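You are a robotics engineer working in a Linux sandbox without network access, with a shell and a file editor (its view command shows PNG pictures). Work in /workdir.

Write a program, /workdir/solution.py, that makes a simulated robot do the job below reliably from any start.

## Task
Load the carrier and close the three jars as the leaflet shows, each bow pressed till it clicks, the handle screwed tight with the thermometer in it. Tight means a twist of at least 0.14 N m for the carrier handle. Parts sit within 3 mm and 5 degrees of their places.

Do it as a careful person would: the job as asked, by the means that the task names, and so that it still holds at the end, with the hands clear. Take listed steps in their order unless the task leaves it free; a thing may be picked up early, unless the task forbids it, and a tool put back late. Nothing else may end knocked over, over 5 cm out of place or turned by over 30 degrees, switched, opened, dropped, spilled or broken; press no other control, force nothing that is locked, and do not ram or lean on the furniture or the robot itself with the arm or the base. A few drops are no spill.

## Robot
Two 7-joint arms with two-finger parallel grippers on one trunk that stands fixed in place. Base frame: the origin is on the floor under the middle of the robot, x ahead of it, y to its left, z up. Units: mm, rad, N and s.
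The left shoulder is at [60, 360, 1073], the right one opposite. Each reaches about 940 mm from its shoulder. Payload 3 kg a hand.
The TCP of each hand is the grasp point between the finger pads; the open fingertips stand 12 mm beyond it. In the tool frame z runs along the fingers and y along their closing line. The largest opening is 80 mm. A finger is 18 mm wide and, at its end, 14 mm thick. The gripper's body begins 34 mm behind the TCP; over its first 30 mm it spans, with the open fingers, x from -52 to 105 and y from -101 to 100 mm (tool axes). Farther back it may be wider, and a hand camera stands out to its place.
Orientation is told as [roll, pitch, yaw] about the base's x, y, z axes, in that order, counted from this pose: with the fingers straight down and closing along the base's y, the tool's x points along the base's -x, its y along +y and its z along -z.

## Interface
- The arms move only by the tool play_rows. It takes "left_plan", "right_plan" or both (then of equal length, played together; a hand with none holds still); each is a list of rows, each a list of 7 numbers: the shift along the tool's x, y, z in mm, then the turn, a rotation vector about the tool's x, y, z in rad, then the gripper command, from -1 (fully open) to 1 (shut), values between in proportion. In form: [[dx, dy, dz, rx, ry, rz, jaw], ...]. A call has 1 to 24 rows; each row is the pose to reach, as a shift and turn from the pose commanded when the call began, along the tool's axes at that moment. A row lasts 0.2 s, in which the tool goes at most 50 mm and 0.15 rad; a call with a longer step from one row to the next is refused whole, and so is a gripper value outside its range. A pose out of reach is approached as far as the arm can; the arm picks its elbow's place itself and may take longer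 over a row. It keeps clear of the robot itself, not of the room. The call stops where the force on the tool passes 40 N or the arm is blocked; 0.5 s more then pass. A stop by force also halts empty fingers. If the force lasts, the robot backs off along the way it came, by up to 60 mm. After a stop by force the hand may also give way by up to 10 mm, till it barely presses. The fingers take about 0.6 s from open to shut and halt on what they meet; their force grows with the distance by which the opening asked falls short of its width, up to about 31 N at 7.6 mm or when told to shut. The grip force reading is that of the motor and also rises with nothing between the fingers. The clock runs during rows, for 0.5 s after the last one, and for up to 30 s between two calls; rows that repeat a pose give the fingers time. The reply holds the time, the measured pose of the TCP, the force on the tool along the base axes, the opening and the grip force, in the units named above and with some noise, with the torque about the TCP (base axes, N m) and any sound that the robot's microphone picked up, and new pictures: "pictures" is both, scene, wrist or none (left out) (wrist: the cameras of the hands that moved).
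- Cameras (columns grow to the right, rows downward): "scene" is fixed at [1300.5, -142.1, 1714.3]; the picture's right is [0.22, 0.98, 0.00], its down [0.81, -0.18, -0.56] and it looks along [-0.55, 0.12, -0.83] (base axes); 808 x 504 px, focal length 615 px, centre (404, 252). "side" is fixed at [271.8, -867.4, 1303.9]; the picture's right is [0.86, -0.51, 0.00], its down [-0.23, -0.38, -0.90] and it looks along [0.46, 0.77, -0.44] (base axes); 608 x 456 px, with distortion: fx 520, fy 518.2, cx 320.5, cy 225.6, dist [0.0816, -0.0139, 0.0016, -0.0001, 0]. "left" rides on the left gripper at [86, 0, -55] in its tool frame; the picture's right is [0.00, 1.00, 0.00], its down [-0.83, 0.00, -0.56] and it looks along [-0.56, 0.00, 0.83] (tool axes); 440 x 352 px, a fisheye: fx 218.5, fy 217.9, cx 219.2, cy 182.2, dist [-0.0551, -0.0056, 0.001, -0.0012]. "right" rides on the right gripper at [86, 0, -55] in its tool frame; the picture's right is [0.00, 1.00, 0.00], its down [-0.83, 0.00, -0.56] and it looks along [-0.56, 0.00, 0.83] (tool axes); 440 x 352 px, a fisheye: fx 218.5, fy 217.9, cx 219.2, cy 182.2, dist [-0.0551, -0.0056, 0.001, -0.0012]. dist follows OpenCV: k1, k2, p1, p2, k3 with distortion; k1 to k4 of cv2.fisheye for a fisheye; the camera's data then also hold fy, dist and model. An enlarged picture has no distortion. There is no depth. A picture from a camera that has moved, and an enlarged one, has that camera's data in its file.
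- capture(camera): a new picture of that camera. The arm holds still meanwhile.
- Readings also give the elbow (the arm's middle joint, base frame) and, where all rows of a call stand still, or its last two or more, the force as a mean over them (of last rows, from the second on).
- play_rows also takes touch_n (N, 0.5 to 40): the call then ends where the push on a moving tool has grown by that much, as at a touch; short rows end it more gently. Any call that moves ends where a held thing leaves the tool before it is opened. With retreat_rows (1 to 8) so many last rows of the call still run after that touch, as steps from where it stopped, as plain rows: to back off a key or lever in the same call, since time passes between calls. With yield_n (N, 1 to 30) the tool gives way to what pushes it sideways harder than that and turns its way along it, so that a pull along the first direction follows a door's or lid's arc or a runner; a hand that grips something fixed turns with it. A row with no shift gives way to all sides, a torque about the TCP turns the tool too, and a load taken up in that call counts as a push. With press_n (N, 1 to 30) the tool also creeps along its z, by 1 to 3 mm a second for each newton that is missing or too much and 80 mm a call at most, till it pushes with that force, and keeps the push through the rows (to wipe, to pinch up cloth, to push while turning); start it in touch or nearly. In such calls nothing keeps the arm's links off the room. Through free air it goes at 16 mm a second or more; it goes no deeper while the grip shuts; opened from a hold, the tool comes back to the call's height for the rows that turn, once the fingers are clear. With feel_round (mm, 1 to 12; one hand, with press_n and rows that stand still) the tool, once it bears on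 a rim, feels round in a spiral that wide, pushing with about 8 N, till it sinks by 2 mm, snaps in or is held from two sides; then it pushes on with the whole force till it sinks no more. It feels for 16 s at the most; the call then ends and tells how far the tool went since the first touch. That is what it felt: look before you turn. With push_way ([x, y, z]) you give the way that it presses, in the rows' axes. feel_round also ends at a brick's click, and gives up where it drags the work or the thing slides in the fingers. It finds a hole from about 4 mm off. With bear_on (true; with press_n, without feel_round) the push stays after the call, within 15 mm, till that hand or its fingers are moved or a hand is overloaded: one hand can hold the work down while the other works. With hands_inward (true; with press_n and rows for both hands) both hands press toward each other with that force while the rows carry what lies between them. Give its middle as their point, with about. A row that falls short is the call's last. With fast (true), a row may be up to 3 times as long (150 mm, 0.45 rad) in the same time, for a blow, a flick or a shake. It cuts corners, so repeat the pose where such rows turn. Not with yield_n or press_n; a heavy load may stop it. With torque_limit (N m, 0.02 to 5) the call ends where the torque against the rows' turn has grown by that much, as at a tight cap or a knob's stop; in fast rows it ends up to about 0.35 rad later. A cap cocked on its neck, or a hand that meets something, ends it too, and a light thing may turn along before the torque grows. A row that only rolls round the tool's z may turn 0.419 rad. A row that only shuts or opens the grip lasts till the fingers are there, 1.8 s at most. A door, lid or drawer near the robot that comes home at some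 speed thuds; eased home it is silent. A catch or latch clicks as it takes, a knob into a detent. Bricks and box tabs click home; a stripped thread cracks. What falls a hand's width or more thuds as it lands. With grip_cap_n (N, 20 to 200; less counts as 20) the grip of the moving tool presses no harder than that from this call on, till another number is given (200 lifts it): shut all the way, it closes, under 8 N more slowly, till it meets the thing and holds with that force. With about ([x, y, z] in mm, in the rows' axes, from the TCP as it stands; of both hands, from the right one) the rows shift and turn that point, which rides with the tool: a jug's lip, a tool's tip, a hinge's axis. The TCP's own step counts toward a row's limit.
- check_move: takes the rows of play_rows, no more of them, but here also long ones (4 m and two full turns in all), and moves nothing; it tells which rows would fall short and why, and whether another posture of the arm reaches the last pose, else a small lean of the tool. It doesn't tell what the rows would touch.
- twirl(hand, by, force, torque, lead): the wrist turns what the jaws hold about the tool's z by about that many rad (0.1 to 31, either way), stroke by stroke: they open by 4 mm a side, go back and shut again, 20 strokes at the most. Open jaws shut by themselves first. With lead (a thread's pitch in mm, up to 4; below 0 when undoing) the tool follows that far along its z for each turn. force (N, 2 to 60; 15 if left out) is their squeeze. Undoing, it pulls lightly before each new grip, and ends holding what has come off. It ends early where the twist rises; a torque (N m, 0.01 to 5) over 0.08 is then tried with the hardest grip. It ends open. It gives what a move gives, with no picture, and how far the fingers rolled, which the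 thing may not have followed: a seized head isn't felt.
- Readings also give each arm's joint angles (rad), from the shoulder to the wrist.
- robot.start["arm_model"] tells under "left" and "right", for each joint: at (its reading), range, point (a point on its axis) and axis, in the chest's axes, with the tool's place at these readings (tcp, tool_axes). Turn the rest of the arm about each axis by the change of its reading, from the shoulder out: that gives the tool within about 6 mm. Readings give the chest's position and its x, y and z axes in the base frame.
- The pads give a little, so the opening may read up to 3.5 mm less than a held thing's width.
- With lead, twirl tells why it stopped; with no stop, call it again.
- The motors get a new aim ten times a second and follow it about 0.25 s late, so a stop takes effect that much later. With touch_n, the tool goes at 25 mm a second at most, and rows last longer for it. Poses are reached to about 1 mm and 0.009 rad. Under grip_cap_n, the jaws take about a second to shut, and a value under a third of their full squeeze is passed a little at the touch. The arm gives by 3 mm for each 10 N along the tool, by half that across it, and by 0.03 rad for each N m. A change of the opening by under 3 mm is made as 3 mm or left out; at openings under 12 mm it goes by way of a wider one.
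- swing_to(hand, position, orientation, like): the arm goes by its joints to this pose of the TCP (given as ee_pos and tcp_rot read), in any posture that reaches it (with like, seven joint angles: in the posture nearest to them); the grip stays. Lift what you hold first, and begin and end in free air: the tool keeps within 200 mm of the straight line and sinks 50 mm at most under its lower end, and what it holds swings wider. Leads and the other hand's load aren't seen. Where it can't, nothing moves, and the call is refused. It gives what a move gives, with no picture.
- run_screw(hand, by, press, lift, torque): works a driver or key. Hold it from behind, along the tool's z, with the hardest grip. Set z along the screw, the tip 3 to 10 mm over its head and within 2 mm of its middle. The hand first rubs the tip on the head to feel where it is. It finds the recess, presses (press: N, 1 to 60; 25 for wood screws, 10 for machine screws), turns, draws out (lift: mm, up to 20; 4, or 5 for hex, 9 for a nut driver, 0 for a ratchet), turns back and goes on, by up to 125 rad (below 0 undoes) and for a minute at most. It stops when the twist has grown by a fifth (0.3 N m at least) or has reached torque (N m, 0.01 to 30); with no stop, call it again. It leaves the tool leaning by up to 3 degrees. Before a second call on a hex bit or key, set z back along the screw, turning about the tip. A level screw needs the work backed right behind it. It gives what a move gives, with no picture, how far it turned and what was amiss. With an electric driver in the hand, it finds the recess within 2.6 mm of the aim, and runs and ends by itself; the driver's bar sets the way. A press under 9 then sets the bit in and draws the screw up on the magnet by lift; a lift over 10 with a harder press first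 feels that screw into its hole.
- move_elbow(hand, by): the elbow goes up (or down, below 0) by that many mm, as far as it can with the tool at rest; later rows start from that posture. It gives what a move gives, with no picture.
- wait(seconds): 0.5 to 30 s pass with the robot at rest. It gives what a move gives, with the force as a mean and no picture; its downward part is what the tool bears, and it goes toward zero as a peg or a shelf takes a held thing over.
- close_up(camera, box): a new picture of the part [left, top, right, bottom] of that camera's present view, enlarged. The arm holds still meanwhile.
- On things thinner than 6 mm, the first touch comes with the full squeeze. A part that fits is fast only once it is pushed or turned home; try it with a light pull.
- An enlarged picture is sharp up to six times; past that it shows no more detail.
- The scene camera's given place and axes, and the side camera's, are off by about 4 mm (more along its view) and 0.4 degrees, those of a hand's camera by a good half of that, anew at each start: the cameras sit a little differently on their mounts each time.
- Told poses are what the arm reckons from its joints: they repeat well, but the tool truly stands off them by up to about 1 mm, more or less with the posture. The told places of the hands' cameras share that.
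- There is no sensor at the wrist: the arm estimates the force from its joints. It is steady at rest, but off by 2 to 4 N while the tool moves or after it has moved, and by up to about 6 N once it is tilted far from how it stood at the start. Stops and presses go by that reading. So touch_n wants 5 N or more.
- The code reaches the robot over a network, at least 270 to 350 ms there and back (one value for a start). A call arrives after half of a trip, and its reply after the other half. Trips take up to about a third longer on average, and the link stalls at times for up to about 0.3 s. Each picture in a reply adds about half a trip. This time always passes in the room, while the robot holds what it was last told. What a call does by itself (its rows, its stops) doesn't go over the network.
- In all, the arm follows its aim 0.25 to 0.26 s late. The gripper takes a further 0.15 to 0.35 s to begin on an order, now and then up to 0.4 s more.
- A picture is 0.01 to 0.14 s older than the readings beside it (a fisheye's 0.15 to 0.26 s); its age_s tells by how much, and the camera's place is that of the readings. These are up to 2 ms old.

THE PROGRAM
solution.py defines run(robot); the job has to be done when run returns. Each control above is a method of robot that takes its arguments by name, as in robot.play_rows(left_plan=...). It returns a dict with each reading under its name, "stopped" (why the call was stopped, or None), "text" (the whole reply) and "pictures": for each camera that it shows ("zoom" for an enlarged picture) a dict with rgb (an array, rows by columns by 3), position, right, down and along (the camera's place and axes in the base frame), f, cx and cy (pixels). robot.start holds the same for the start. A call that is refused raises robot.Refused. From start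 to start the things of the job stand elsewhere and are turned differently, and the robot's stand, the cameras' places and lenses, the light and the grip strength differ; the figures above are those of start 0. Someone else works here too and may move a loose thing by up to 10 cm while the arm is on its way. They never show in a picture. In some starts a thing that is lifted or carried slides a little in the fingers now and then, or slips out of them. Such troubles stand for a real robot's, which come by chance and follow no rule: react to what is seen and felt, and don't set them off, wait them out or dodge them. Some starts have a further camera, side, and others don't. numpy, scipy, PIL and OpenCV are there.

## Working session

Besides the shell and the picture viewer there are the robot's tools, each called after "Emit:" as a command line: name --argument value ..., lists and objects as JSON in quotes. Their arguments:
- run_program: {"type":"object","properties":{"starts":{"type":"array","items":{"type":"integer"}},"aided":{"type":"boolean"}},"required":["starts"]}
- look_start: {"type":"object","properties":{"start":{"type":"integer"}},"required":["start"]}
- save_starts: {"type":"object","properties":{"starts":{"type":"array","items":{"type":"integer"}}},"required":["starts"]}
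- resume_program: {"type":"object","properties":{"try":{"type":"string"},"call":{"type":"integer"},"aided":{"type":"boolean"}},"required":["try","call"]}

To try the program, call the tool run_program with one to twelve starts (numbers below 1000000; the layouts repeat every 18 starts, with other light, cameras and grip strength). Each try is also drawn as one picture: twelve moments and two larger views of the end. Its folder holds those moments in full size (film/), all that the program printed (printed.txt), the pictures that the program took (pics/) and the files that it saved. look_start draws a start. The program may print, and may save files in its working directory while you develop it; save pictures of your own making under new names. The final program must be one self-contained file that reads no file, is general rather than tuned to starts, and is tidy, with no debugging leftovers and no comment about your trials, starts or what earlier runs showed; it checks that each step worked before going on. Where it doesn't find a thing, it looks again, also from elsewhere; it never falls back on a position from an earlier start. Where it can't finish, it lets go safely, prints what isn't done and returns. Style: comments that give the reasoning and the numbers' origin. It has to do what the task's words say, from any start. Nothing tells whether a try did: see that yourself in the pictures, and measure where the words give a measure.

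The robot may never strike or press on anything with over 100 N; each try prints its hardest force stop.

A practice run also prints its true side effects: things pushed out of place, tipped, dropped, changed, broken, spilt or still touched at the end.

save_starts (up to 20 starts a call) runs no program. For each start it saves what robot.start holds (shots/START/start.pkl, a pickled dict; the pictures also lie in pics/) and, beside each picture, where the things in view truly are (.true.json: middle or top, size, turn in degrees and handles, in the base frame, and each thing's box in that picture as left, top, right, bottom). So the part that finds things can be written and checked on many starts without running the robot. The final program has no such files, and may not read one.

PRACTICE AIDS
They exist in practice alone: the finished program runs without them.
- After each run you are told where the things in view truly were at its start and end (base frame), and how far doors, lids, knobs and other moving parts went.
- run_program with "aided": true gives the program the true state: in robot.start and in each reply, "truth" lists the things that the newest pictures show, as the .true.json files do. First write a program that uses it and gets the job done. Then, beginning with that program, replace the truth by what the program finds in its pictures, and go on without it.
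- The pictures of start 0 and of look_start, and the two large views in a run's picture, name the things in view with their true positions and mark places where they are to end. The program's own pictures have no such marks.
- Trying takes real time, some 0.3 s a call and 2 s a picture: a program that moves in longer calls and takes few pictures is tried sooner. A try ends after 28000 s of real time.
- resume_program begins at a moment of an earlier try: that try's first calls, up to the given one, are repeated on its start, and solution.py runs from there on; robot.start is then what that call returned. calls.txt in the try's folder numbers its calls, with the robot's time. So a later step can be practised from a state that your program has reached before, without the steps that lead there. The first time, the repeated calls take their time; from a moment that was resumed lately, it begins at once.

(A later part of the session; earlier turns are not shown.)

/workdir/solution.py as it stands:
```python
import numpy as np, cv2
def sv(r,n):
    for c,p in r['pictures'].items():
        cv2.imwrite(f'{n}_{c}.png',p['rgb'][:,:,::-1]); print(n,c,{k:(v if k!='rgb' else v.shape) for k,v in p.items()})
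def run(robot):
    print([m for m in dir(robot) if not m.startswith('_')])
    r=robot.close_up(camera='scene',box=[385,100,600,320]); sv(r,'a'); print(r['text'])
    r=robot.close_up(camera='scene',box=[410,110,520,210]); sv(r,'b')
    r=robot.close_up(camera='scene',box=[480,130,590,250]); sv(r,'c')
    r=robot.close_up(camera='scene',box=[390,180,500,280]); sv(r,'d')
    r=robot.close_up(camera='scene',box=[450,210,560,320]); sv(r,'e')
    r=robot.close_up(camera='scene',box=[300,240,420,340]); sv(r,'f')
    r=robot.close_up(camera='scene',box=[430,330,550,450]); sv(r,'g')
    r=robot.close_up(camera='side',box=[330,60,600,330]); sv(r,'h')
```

Emit:
run_program --starts '[2]'

```text
start 2: the program ran to its end; ended at 4 s after 8 calls; force stops 0; side effects: none; picture: runs/002_start2/film.png
truly, at the start (base frame, mm): jar carrier middle [739.0, -105.0, 751.0], turned -89.0 degrees; small jar of apricots middle [589.0, -139.0, 778.0], turned -124.0 degrees; rubber ring middle [625.0, -274.0, 758.0], turned -89.0 degrees; glass lid middle [658.0, 326.0, 746.0], turned -69.0 degrees; small jar of apricots middle [587.0, 57.0, 778.0], turned -74.0 degrees; rubber ring middle [715.0, -273.0, 758.0], turned -89.0 degrees; glass lid middle [827.0, 194.0, 746.0], turned 118.0 degrees; small jar of apricots middle [779.0, 61.0, 778.0], turned 68.0 degrees; rubber ring middle [805.0, -271.0, 758.0], turned -89.0 degrees; glass lid middle [700.0, 167.0, 746.0], turned -92.0 degrees; dial thermometer middle [821.0, -522.0, 761.0], turned -76.0 degrees; spring bow middle [588.0, -42.0, 746.0], turned -90.0 degrees; spring bow middle [639.0, 245.0, 746.0], turned -5.0 degrees; spring bow middle [784.0, 333.0, 746.0], turned 82.0 degrees; carrier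 handle middle [872.0, -422.0, 758.0], turned -145.0 degrees; draining board middle [716.0, -328.0, 765.0], turned -89.0 degrees
truly, at the end (base frame, mm): jar carrier middle [739.0, -105.0, 751.0], turned -89.0 degrees; small jar of apricots middle [589.0, -139.0, 778.0], turned -124.0 degrees; rubber ring middle [625.0, -274.0, 758.0], turned -89.0 degrees; glass lid middle [658.0, 326.0, 746.0], turned -69.0 degrees; small jar of apricots middle [587.0, 57.0, 778.0], turned -74.0 degrees; rubber ring middle [715.0, -273.0, 758.0], turned -89.0 degrees; glass lid middle [827.0, 194.0, 746.0], turned 118.0 degrees; small jar of apricots middle [779.0, 61.0, 778.0], turned 68.0 degrees; rubber ring middle [805.0, -271.0, 758.0], turned -89.0 degrees; glass lid middle [700.0, 167.0, 746.0], turned -92.0 degrees; dial thermometer middle [821.0, -522.0, 761.0], turned -76.0 degrees; spring bow middle [588.0, -42.0, 746.0], turned -90.0 degrees; spring bow middle [639.0, 245.0, 746.0], turned -5.0 degrees; spring bow middle [784.0, 333.0, 746.0], turned 82.0 degrees; carrier handle middle [872.0, -422.0, 758.0], turned -145.0 degrees; draining board middle [716.0, -328.0, 765.0], turned -89.0 degrees
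['Refused', 'start']
a zoom {'position': array([  355.4, -1184.5,  1577.8]), 'right': array([ 0.9141, -0.4054,  0.    ]), 'down': array([-0.22  , -0.4961, -0.8399]), 'along': array([ 0.3405,  0.7678, -0.5427]), 'f': 1586.1, 'cx': 201.3, 'cy': 348.2, 'age_s': 0.054, 'rgb': (504, 808, 3)}
2.29 times; it has an f, cx and cy of its own
b zoom {'position': array([  355.4, -1184.5,  1577.8]), 'right': array([ 0.9141, -0.4054,  0.    ]), 'down': array([-0.22  , -0.4961, -0.8399]), 'along': array([ 0.3405,  0.7678, -0.5427]), 'f': 3489.5, 'cx': 96.6, 'cy': 715.7, 'age_s': 0.042, 'rgb': (504, 808, 3)}
c zoom {'position': array([  355.4, -1184.5,  1577.8]), 'right': array([ 0.9141, -0.4054,  0.    ]), 'down': array([-0.22  , -0.4961, -0.8399]), 'along': array([ 0.3405,  0.7678, -0.5427]), 'f': 2907.9, 'cx': -146.2, 'cy': 512.4, 'age_s': 0.04, 'rgb': (504, 808, 3)}
d zoom {'position': array([  355.4, -1184.5,  1577.8]), 'right': array([ 0.9141, -0.4054,  0.    ]), 'down': array([-0.22  , -0.4961, -0.8399]), 'along': array([ 0.3405,  0.7678, -0.5427]), 'f': 3489.5, 'cx': 197.4, 'cy': 362.9, 'age_s': 0.041, 'rgb': (504, 808, 3)}
e zoom {'position': array([  355.4, -1184.5,  1577.8]), 'right': array([ 0.9141, -0.4054,  0.    ]), 'down': array([-0.22  , -0.4961, -0.8399]), 'along': array([ 0.3405,  0.7678, -0.5427]), 'f': 3172.3, 'cx': -58.8, 'cy': 192.4, 'age_s': 0.043, 'rgb': (504, 808, 3)}
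f zoom {'position': array([  355.4, -1184.5,  1577.8]), 'right': array([ 0.9141, -0.4054,  0.    ]), 'down': array([-0.22  , -0.4961, -0.8399]), 'along': array([ 0.3405,  0.7678, -0.5427]), 'f': 3489.5, 'cx': 625.8, 'cy': 60.5, 'age_s': 0.044, 'rgb': (504, 808, 3)}
g zoom {'position': array([  355.4, -1184.5,  1577.8]), 'right': array([ 0.9141, -0.4054,  0.    ]), 'down': array([-0.22  , -0.4961, -0.8399]), 'along': array([ 0.3405,  0.7678, -0.5427]), 'f': 2907.9, 'cx': 42.8, 'cy': -327.6, 'age_s': 0.036, 'rgb': (504, 808, 3)}
h zoom {'position': array([  83.5, 1010.8, 1174.8]), 'right': array([-0.8504, -0.5261,  0.    ]), 'down': array([-0.1453,  0.2348, -0.9611]), 'along': array([ 0.5056, -0.8174, -0.2761]), 'f': 1053.2, 'cx': 74.5, 'cy': 278.4, 'age_s': 0.054, 'rgb': (454, 608, 3)}
```

```bash
cd /workdir; ls -R runs | head -60; cat runs/002_start2/calls.txt
```

```text
runs:
002_start2

runs/002_start2:
a_zoom.png
b_zoom.png
c_zoom.png
calls.txt
d_zoom.png
e_zoom.png
f_zoom.png
film
film.png
g_zoom.png
h_zoom.png
pics
printed.txt
solution.py

runs/002_start2/film:
00_0s.png
01_0s.png
02_0s.png
03_0s.png
04_0s.png
05_0s.png
06_4s.png
07_4s.png
08_4s.png
09_4s.png
10_4s.png
11_4s.png

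runs/002_start2/pics:
000_left.json
000_left.png
000_right.json
000_right.png
000_scene.json
000_scene.png
000_side.json
000_side.png
001_zoom.json
001_zoom.png
002_zoom.json
002_zoom.png
003_zoom.json
003_zoom.png
004_zoom.json
004_zoom.png
005_zoom.json
005_zoom.png
006_zoom.json
006_zoom.png
007_zoom.json
007_zoom.png
008_zoom.json
008_zoom.png
1 0.2 s close_up
2 0.8 s close_up
3 1.3 s close_up
4 1.8 s close_up
5 2.4 s close_up
6 2.9 s close_up
7 3.4 s close_up
8 3.9 s close_up
```

View /workdir/runs/002_start2/film.png

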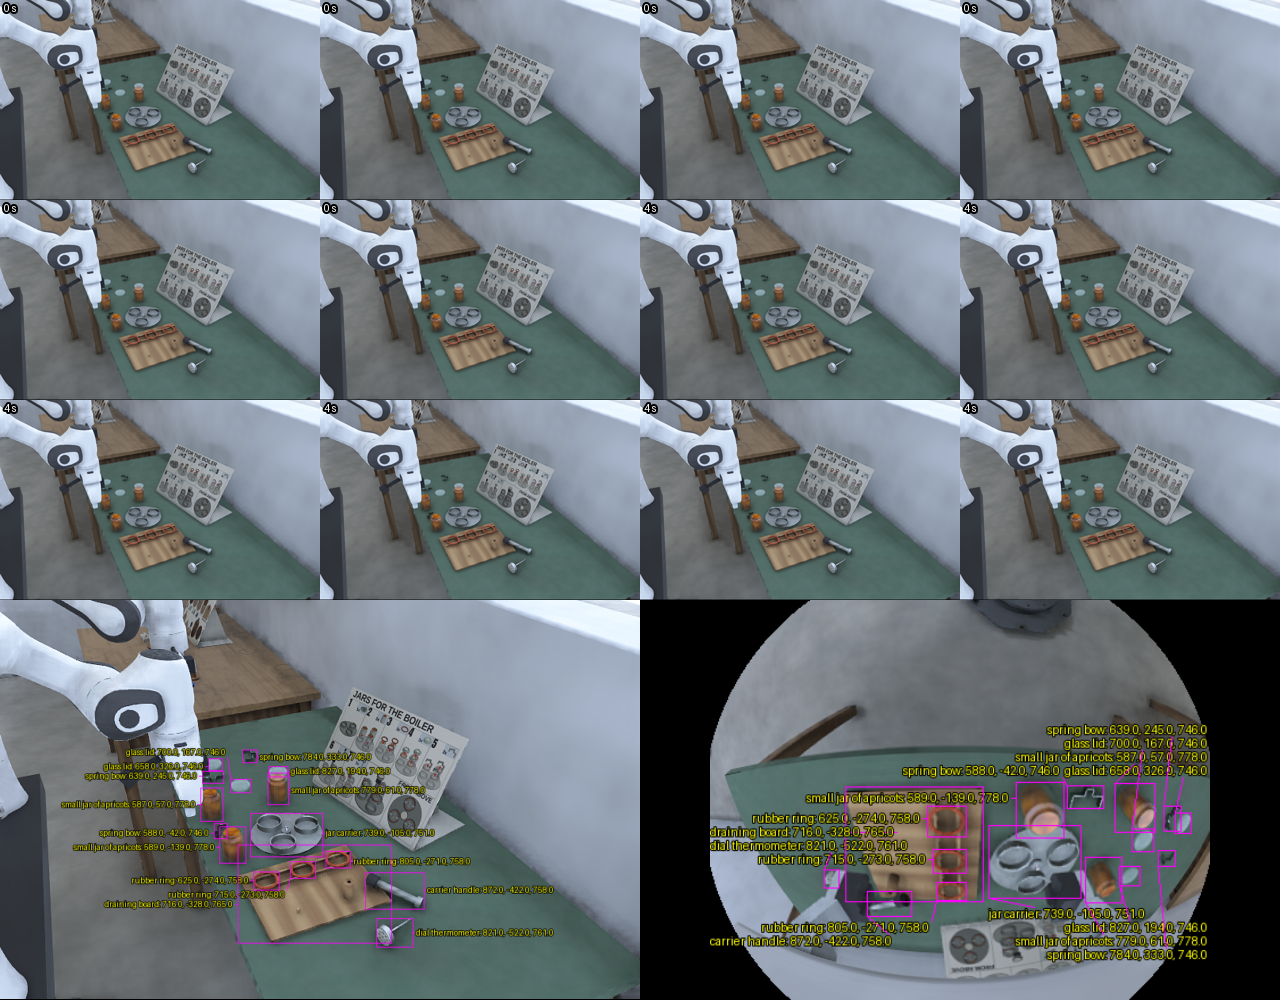

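```bash
cd /workdir; mkdir -p tools; cat > tools/mont.py <<'EOF'
import sys
from PIL import Image, ImageDraw
out=sys.argv[1]; cols=int(sys.argv[2]); sc=float(sys.argv[3]); fs=sys.argv[4:]
ims=[Image.open(f).convert('RGB') for f in fs]
ims=[im.resize((int(im.width*sc),int(im.height*sc)),Image.LANCZOS) for im in ims]
w=max(i.width for i in ims);h=max(i.height for i in ims)
rows=(len(ims)+cols-1)//cols
W=Image.new('RGB',(w*cols,h*rows))
for k,im in enumerate(ims):
    d=ImageDraw.Draw(im); d.text((3,3),'/'.join(fs[k].split('/')[-3:])[-40:],fill=(255,255,0))
    W.paste(im,((k%cols)*w,(k//cols)*h))
W.save(out)
EOF
cd runs/002_start2; python3 ../../tools/mont.py /tmp/a.png 2 1 b_zoom.png c_zoom.png d_zoom.png e_zoom.png f_zoom.png g_zoom.png
```

```text
(no output)
```

View /tmp/a.png

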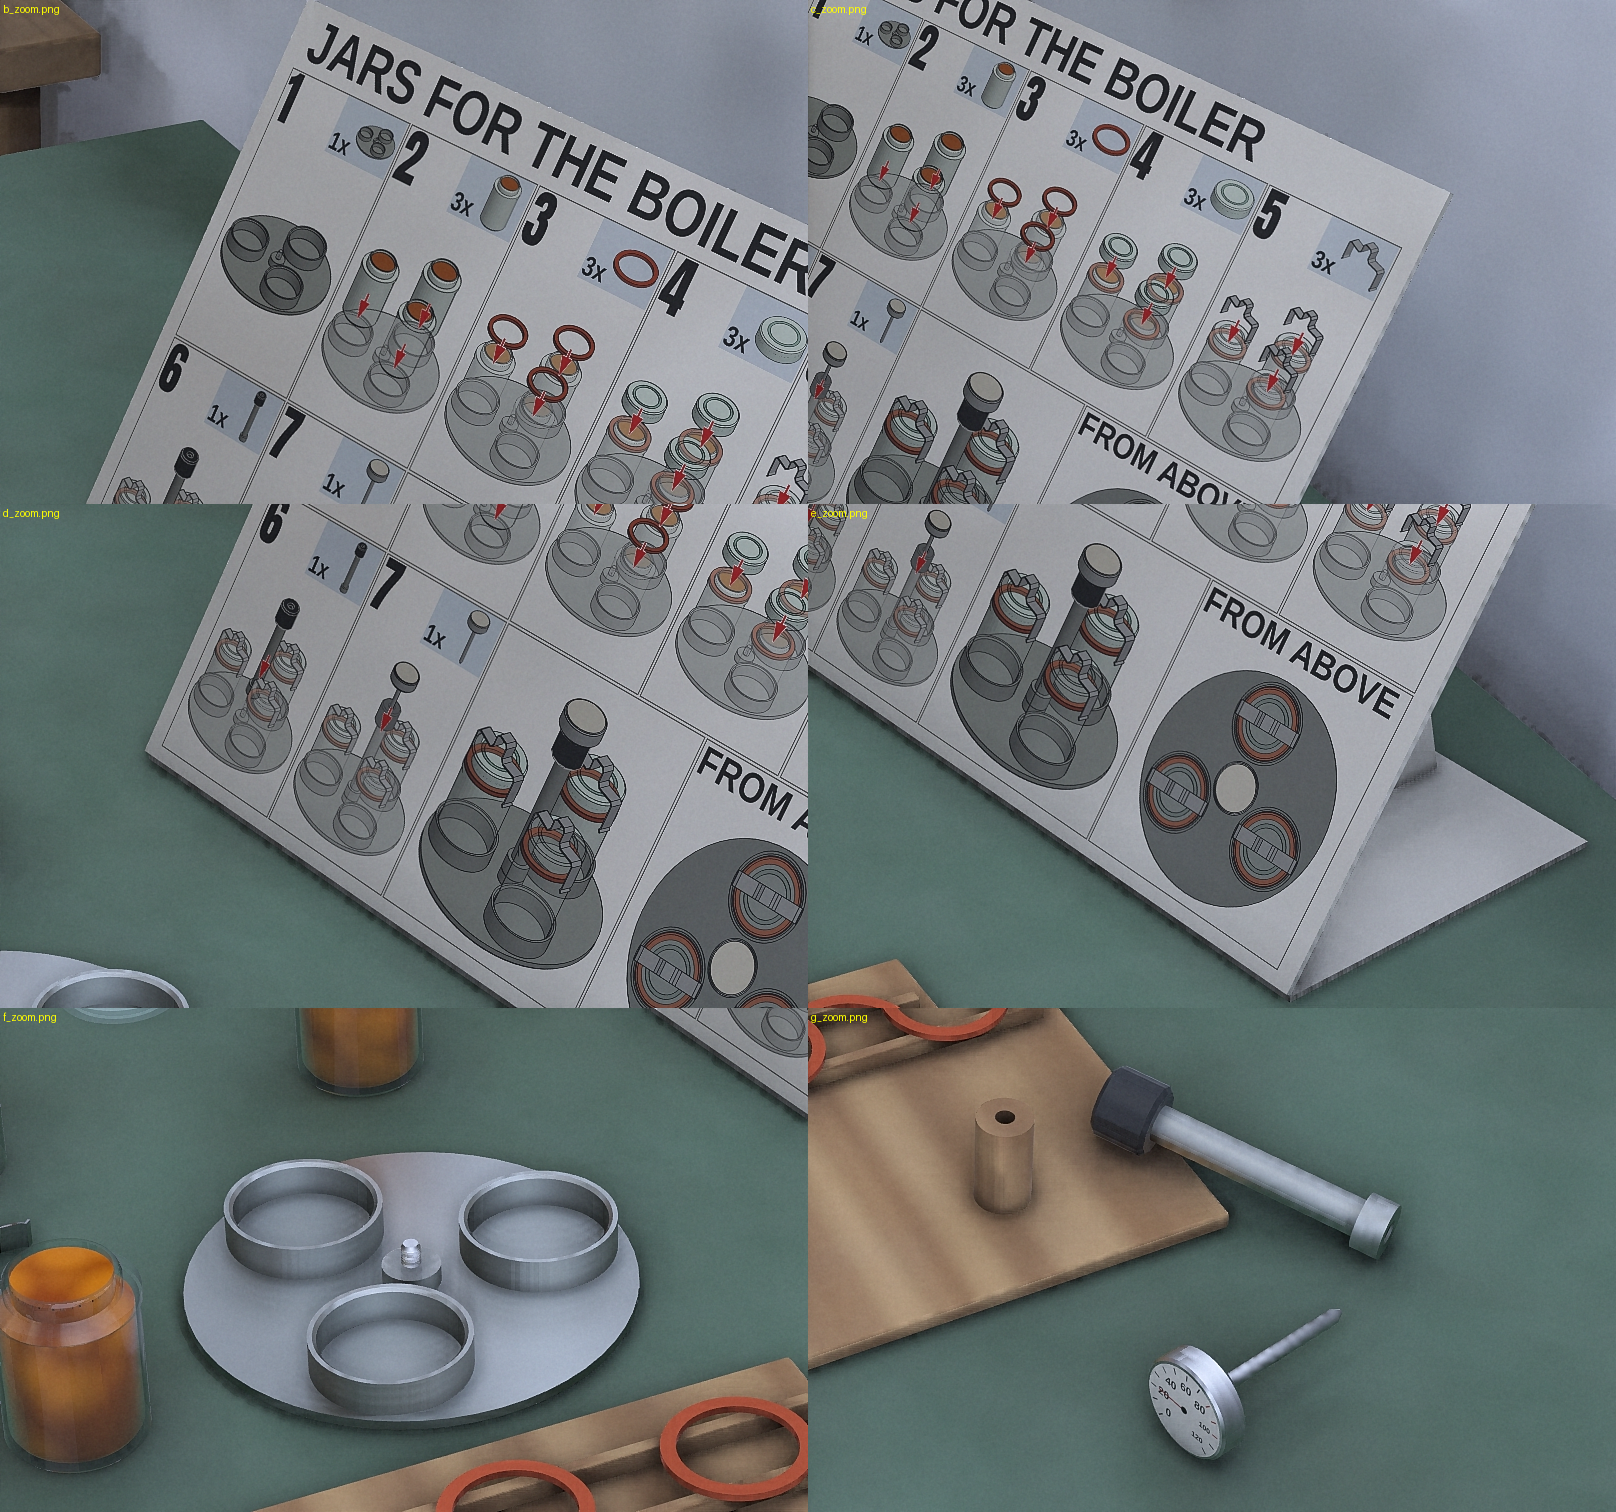

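```bash
cd /workdir; mkdir -p dev; cat > dev/base0.py <<'EOF'
import numpy as np, cv2, json, pickle
from scipy.spatial.transform import Rotation as Rot
R0=np.diag([-1.,1.,-1.])
def rpy2R(r): return Rot.from_euler('xyz',r).as_matrix()@R0
def R2rpy(R): return Rot.from_matrix(R@R0).as_euler('xyz')
def Rz(a): return Rot.from_rotvec([0,0,a]).as_matrix()
def Ry(a): return Rot.from_rotvec([0,a,0]).as_matrix()
def Rx(a): return Rot.from_rotvec([a,0,0]).as_matrix()
def tool(yaw=0,pitch=0,roll=0): return Rz(yaw)@Ry(pitch)@Rx(roll)@R0
D=np.pi/180
LOG=open('log.txt','w')
def log(*a):
    print(*a,file=LOG,flush=True)
CAM_P=np.array([86.,0,-55]); CAM_A=np.array([-0.5636,0,0.8261])
class Bot:
    def __init__(s,robot):
        s.r=robot; s.last=dict(robot.start); s.truth={}
        s.jaw={h:1-2*min(80,s.last[h+'_gripper_width'])/80 for h in('left','right')}
        s.n=0
    def call(s,name,**kw):
        r=getattr(s.r,name)(**kw); s.n+=1
        s.last.update(r)
        if name not in('close_up','capture'):
            log(s.n,name,{k:(v if 'plan' not in k else (len(v),np.round(v[-1],2).tolist())) for k,v in kw.items()})
            log('    ',r['text'].replace('\n',' | '))
        return r
    def pose(s,h): return np.array(s.last[h+'_ee_pos'],float),rpy2R(s.last[h+'_tcp_rot'])
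    def rows(s,h,p,R,step=45,turn=.14,jaw=None,hold=0):
        p0,Rc=s.pose(h)
        if R is None:R=Rc
        d=Rc.T@(np.asarray(p,float)-p0); w=Rot.from_matrix(Rc.T@R).as_rotvec()
        n=max(1,int(np.ceil(max(np.linalg.norm(d)/step,np.linalg.norm(w)/turn))))
        j=s.jaw[h] if jaw is None else jaw
        return [[*(d*k/n),*(w*k/n),j] for k in range(1,n+1)]
    def go(s,h,p,R=None,step=45,turn=.14,w=None,**kw):
        if w is not None: s.jaw[h]=1-2*w/80
        while True:
            rows=s.rows(h,p,R,step,turn)
            r=s.call('play_rows',**{h+'_plan':[[float(v) for v in x] for x in rows[:24]]},**kw)
            if len(rows)<=24 or r['stopped']: return r
    def rel(s,h,d,step=45,**kw):
        p,R=s.pose(h); return s.go(h,p+np.asarray(d,float),R,step=step,**kw)
    def grip(s,h,w,n=3,**kw):
        s.jaw[h]=float(np.clip(1-2*w/80,-1,1))
        return s.call('play_rows',**{h+'_plan':[[0,0,0,0,0,0,s.jaw[h]]]*n},**kw)
    def save(s,pic,name):
        cv2.imwrite(name+'.png',pic['rgb'][:,:,::-1])
        json.dump({k:(v.tolist() if hasattr(v,'tolist') else v) for k,v in pic.items() if k!='rgb'},open(name+'.json','w'))
    def cam(s,h):
        p,R=s.pose(h); a=R@CAM_A; r=R@np.array([0,1.,0]); d=np.cross(a,r)
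        return p+R@CAM_P,r,d,a
    def px(s,c,P):
        k=s.cams[c] if hasattr(s,'cams') else None
    def zoom(s,h,P,rad,name):
        P=np.asarray(P,float)
        if h in('left','right'):
            c,r,d,a=s.cam(h); v=P-c; x,y,z=v@r,v@d,v@a
            th=np.arctan2(np.hypot(x,y),z); td=th*(1-.0551*th**2-.0056*th**4); q=max(np.hypot(x,y),1e-9)
            u,w=219.2+218.5*td*x/q,182.2+217.9*td*y/q; m=218.5*rad/np.linalg.norm(v); W,H=440,352
        else:
            k=s.cams[h]; v=P-k['position']; x,y,z=v@k['right'],v@k['down'],v@k['along']
            u,w=k['cx']+k['f']*x/z,k['cy']+k['f']*y/z; m=k['f']*rad/z; H,W=k['shape']
        box=[max(0,u-m),max(0,w-m),min(W,u+m),min(H,w+m)]
        rr=s.call('close_up',camera=h,box=[int(round(b)) for b in box])
        pic=rr['pictures']['zoom']; s.save(pic,name); log(name,box,rr['text']); return pic
    def look(s,h,P,R,dist):
        # put the camera's axis on P
        p=np.asarray(P,float)-R@CAM_A*dist-R@CAM_P
        return s.go(h,p,R)
def things(r,name): return [t for t in r['truth'] if t['name']==name] if isinstance(r['truth'],list) else r['truth']
EOF
cat > dev/e1.py <<'EOF'
def run(robot):
    b=Bot(robot)
    log(robot.start['truth'])
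    # bow, from above and oblique
    P=[682,213,746]
    b.look('left',P,tool(0,34.3*D),170); b.zoom('left',P,42,'bow_top')
    b.look('left',P,tool(0,0),170); b.zoom('left',P,42,'bow_obl')
    P=[633,305,746]
    b.look('left',P,tool(0,0),170); b.zoom('left',P,36,'lid_obl')
    b.look('left',P,tool(0,34.3*D),170); b.zoom('left',P,36,'lid_top')
    P=[745,103,780]
    b.look('left',P,tool(0,0),220); b.zoom('left',P,52,'jar_obl')
    b.look('left',P,tool(0,-40*D),240); b.zoom('left',P,50,'jar_side'); b.zoom('left',[745,103,803],34,'jar_side2')
    b.zoom('left',[858,108,746],34,'lid_side')
    b.go('left',[500,300,1050],tool())
    P=[787,-53,755]
    b.look('right',P,tool(0,0),260); b.zoom('right',P,100,'car_obl');b.zoom('right',P,36,'stud')
    b.look('right',P,tool(0,20*D),260); b.zoom('right',P,100,'car_top')
    P=[663,-249,758]
    b.look('right',P,tool(0,0),170); b.zoom('right',P,36,'ring_obl')
    P=[767,-327,769]
    b.look('right',P,tool(0,10*D),200); b.zoom('right',P,55,'th_obl')
    P=[875,-471,754]
    b.look('right',P,tool(0,0),220); b.zoom('right',P,60,'ha_obl')
    b.look('right',P,tool(-80*D,-10*D),220); b.zoom('right',P,60,'ha_obl2')
    b.go('right',[720,-70,980],tool(0,-40*D))
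    r=b.call('capture',camera='right'); b.save(r['pictures']['right'],'leaf')
    r=b.call('close_up',camera='right',box=[110,90,330,290]); b.save(r['pictures']['zoom'],'leaf2')
EOF
cat dev/base0.py dev/e1.py > solution.py
```

```text
(no output)
```

Emit:
run_program --starts '[0]' --aided true

```text
start 0: the program ran to its end; ended at 41 s after 31 calls; force stops 0; side effects: none; picture: runs/003_start0/film.png
truly, at the start (base frame, mm): jar carrier middle [787.0, -53.0, 751.0], turned -88.0 degrees; small jar of apricots middle [745.0, 103.0, 778.0], turned 71.0 degrees; rubber ring middle [663.0, -249.0, 758.0], turned -91.0 degrees; glass lid middle [589.0, 86.0, 746.0], turned 49.0 degrees; small jar of apricots middle [593.0, 432.0, 778.0], turned 124.0 degrees; rubber ring middle [753.0, -251.0, 758.0], turned -91.0 degrees; glass lid middle [858.0, 108.0, 746.0], turned 125.0 degrees; small jar of apricots middle [812.0, 251.0, 778.0], turned 21.0 degrees; rubber ring middle [843.0, -252.0, 758.0], turned -91.0 degrees; glass lid middle [633.0, 305.0, 746.0], turned -27.0 degrees; dial thermometer middle [767.0, -327.0, 769.0], turned 1.0 degrees; spring bow middle [682.0, 213.0, 746.0], turned -99.0 degrees; spring bow middle [701.0, 436.0, 746.0], turned 176.0 degrees; spring bow middle [793.0, 384.0, 746.0], turned -134.0 degrees; carrier handle middle [875.0, -471.0, 754.0], turned -85.0 degrees; draining board middle [753.0, -306.0, 765.0], turned -91.0 degrees
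truly, at the end (base frame, mm): jar carrier middle [787.0, -53.0, 751.0], turned -88.0 degrees; small jar of apricots middle [745.0, 103.0, 778.0], turned 71.0 degrees; rubber ring middle [663.0, -249.0, 758.0], turned -91.0 degrees; glass lid middle [589.0, 86.0, 746.0], turned 49.0 degrees; small jar of apricots middle [593.0, 432.0, 778.0], turned 124.0 degrees; rubber ring middle [753.0, -251.0, 758.0], turned -91.0 degrees; glass lid middle [858.0, 108.0, 746.0], turned 125.0 degrees; small jar of apricots middle [812.0, 251.0, 778.0], turned 21.0 degrees; rubber ring middle [843.0, -252.0, 758.0], turned -91.0 degrees; glass lid middle [633.0, 305.0, 746.0], turned -27.0 degrees; dial thermometer middle [767.0, -327.0, 769.0], turned 1.0 degrees; spring bow middle [682.0, 213.0, 746.0], turned -99.0 degrees; spring bow middle [701.0, 436.0, 746.0], turned 176.0 degrees; spring bow middle [793.0, 384.0, 746.0], turned -134.0 degrees; carrier handle middle [875.0, -471.0, 754.0], turned -85.0 degrees; draining board middle [753.0, -306.0, 765.0], turned -91.0 degrees
```

```bash
cd /workdir/runs/003_start0; cut -c1-700 log.txt | head -12; ls; cat bow_top.json; python3 ../../tools/mont.py /tmp/a.png 3 1.3 bow_top.png bow_obl.png lid_obl.png lid_top.png jar_obl.png jar_side.png jar_side2.png lid_side.png car_obl.png;  python3 ../../tools/mont.py /tmp/b.png 3 1.3 stud.png car_top.png ring_obl.png th_obl.png ha_obl.png ha_obl2.png leaf.png leaf2.png
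```

```text
[{'name': 'jar carrier', 'centre': [787.0, -53.0, 751.0], 'size': [184.0, 184.0, 23.0], 'yaw': -88.0, 'tilt': 0, 'foot_top_z': [740.0, 763.0]}, {'name': 'small jar of apricots', 'centre': [745.0, 103.0, 778.0], 'size': [58.0, 58.0, 76.0], 'yaw': 71.0, 'tilt': 0, 'foot_top_z': [740.0, 816.0]}, {'name': 'rubber ring', 'centre': [663.0, -249.0, 758.0], 'size': [58.0, 58.0, 3.0], 'yaw': -91.0, 'tilt': 0, 'foot_top_z': [757.0, 760.0]}, {'name': 'glass lid', 'centre': [589.0, 86.0, 746.0], 'size': [57.0, 57.0, 13.0], 'yaw': 49.0, 'tilt': 0, 'foot_top_z': [740.0, 753.0]}, {'name': 'small jar of apricots', 'centre': [593.0, 432.0, 778.0], 'size': [58.0, 58.0, 76.0], 'yaw': 124.0, 'tilt': 0, 'foot_to
1 play_rows {'left_plan': (8, [-167.43, -89.47, 257.26, 0.0, 0.6, -0.0, -1.0])}
     time: 3.2 | left_ee_pos: [721.6, 213.5, 822.3] | left_tcp_rot: [-0.002, 0.598, -0.003] | left_wrist_force: [1.0, -0.8, -0.6] | left_torque: [0.04, 0.26, -0.13] | left_gripper_width: 80.1 | left_grip_force: 0.0 | left_joint angles: [0.155, 1.34, 0.091, 0.504, 0.026, 1.887, 0.201] | left_elbow: [381.0, 302.1, 1065.2] | right_ee_pos: [479.6, -198.5, 1044.0] | right_tcp_rot: [0.0, 0.0, 0.0] | right_wrist_force: [-1.5, -0.7, -0.5] | right_torque: [0.11, -0.04, -0.02] | right_gripper_width: 80.1 | right_grip_force: 0.1 | right_joint angles: [0.201, -0.265, 0.162, 2.431, 0.051, 0.972, 0.326] | right_elbow: [53.0, -348.0, 1399.0] | left joints allow a turn about the tool's z of: [3.84, -1.92] |
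bow_top [np.float64(164.69782160161233), np.float64(128.77498930317034), np.float64(272.5515524480507), np.float64(236.62872014960868)] 3.86 times; it has an f, cx and cy of its own
3 play_rows {'left_plan': (5, [45.98, -0.61, 20.27, -0.0, -0.6, -0.0, -1.0])}
     time: 6.0 | left_ee_pos: [671.9, 213.2, 830.6] | left_tcp_rot: [0.002, 0.0, 0.0] | left_wrist_force: [0.2, -1.1, 0.6] | left_torque: [0.06, 0.06, -0.1] | left_gripper_width: 80.1 | left_grip_force: 0.1 | left_joint angles: [0.187, 0.581, 0.051, 1.906, -0.051, 0.656, 0.269] | left_elbow: [297.0, 311.1, 1292.0] | right_ee_pos: [479.7, -198.3, 1043.9] | right_tcp_rot: [0.0, 0.0, 0.0] | right_wrist_force: [-2.5, -1.2, 0.0] | right_torque: [0.08, -0.16, -0.02] | right_gripper_width: 80.1 | right_grip_force: 0.2 | right_joint angles: [0.201, -0.265, 0.162, 2.431, 0.052, 0.972, 0.326] | right_elbow: [53.0, -348.0, 1399.0] | left joints allow a turn about the tool's z of: [4.363, -2.443] | ches
bow_obl [np.float64(164.57593440648182), np.float64(128.96467452040227), np.float64(272.8721304285001), np.float64(237.26087054242052)] 3.86 times; it has an f, cx and cy of its own
5 play_rows {'left_plan': (3, [48.71, 91.8, -0.65, 0.0, 0.0, 0.0, -1.0])}
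     time: 8.1 | left_ee_pos: [623.2, 304.1, 832.3] | left_tcp_rot: [-0.002, -0.002, -0.002] | left_wrist_force: [-0.2, -0.8, -0.8] | left_torque: [-0.06, 0.05, -0.15] | left_gripper_width: 80.1 | left_grip_force: 0.0 | left_joint angles: [0.059, 0.436, 0.038, 2.162, -0.028, 0.543, 0.115] | left_elbow: [268.1, 345.0, 1325.1] | right_ee_pos: [479.7, -198.5, 1043.9] | right_tcp_rot: [0.0, 0.0, 0.0] | right_wrist_force: [-2.3, -1.4, -2.2] | right_torque: [0.18, -0.16, -0.01] | right_gripper_width: 80.1 | right_grip_force: 0.1 | right_joint angles: [0.201, -0.265, 0.162, 2.431, 0.051, 0.972, 0.326] | right_elbow: [53.0, -348.0, 1399.0] | left joints allow a turn about the tool's z of: [4.363, -2
lid_obl [np.float64(174.49997730581268), np.float64(135.27110652756068), np.float64(266.6971697219926), np.float64(227.4682989437406)] 4.56 times; it has an f, cx and cy of its own
7 play_rows {'left_plan': (5, [-49.82, 1.02, 10.29, -0.0, 0.6, -0.0, -1.0])}
     time: 10.5 | left_ee_pos: [673.0, 305.1, 821.8] | left_tcp_rot: [0.002, 0.605, 0.002] | left_wrist_force: [-0.2, -0.1, 0.7] | left_torque: [-0.23, 0.11, -0.16] | left_gripper_width: 80.1 | left_grip_force: 0.1 | left_joint angles: [0.042, 0.916, 0.047, 1.279, 0.009, 1.55, 0.082] | left_elbow: [361.0, 343.0, 1200.0] | right_ee_pos: [479.7, -198.6, 1044.0] | right_tcp_rot: [0.0, -0.002, 0.0] | right_wrist_force: [-1.9, -1.9, -1.0] | right_torque: [0.19, -0.17, -0.02] | right_gripper_width: 80.1 | right_grip_force: 0.1 | right_joint angles: [0.201, -0.265, 0.162, 2.431, 0.051, 0.97, 0.326] | right_elbow: [53.0, -348.0, 1399.0] | left joints allow a turn about the tool's z of: [4.014, -2.26
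bow_obl.json
bow_obl.png
bow_top.json
bow_top.png
calls.txt
car_obl.json
car_obl.png
car_top.json
car_top.png
film
film.png
ha_obl.json
ha_obl.png
ha_obl2.json
ha_obl2.png
jar_obl.json
jar_obl.png
jar_side.json
jar_side.png
jar_side2.json
jar_side2.png
leaf.json
leaf.png
leaf2.json
leaf2.png
lid_obl.json
lid_obl.png
lid_side.json
lid_side.png
lid_top.json
lid_top.png
log.txt
pics
printed.txt
ring_obl.json
ring_obl.png
solution.py
stud.json
stud.png
th_obl.json
th_obl.png
{"position": [682.9, 214.0, 916.0], "right": [0.0026, 1.0, -0.0015], "down": [1.0, -0.0026, 0.0009], "along": [0.0009, -0.0015, -1.0], "f": 843.8, "cx": 220.6, "cy": 216.4, "age_s": 0.204}
```

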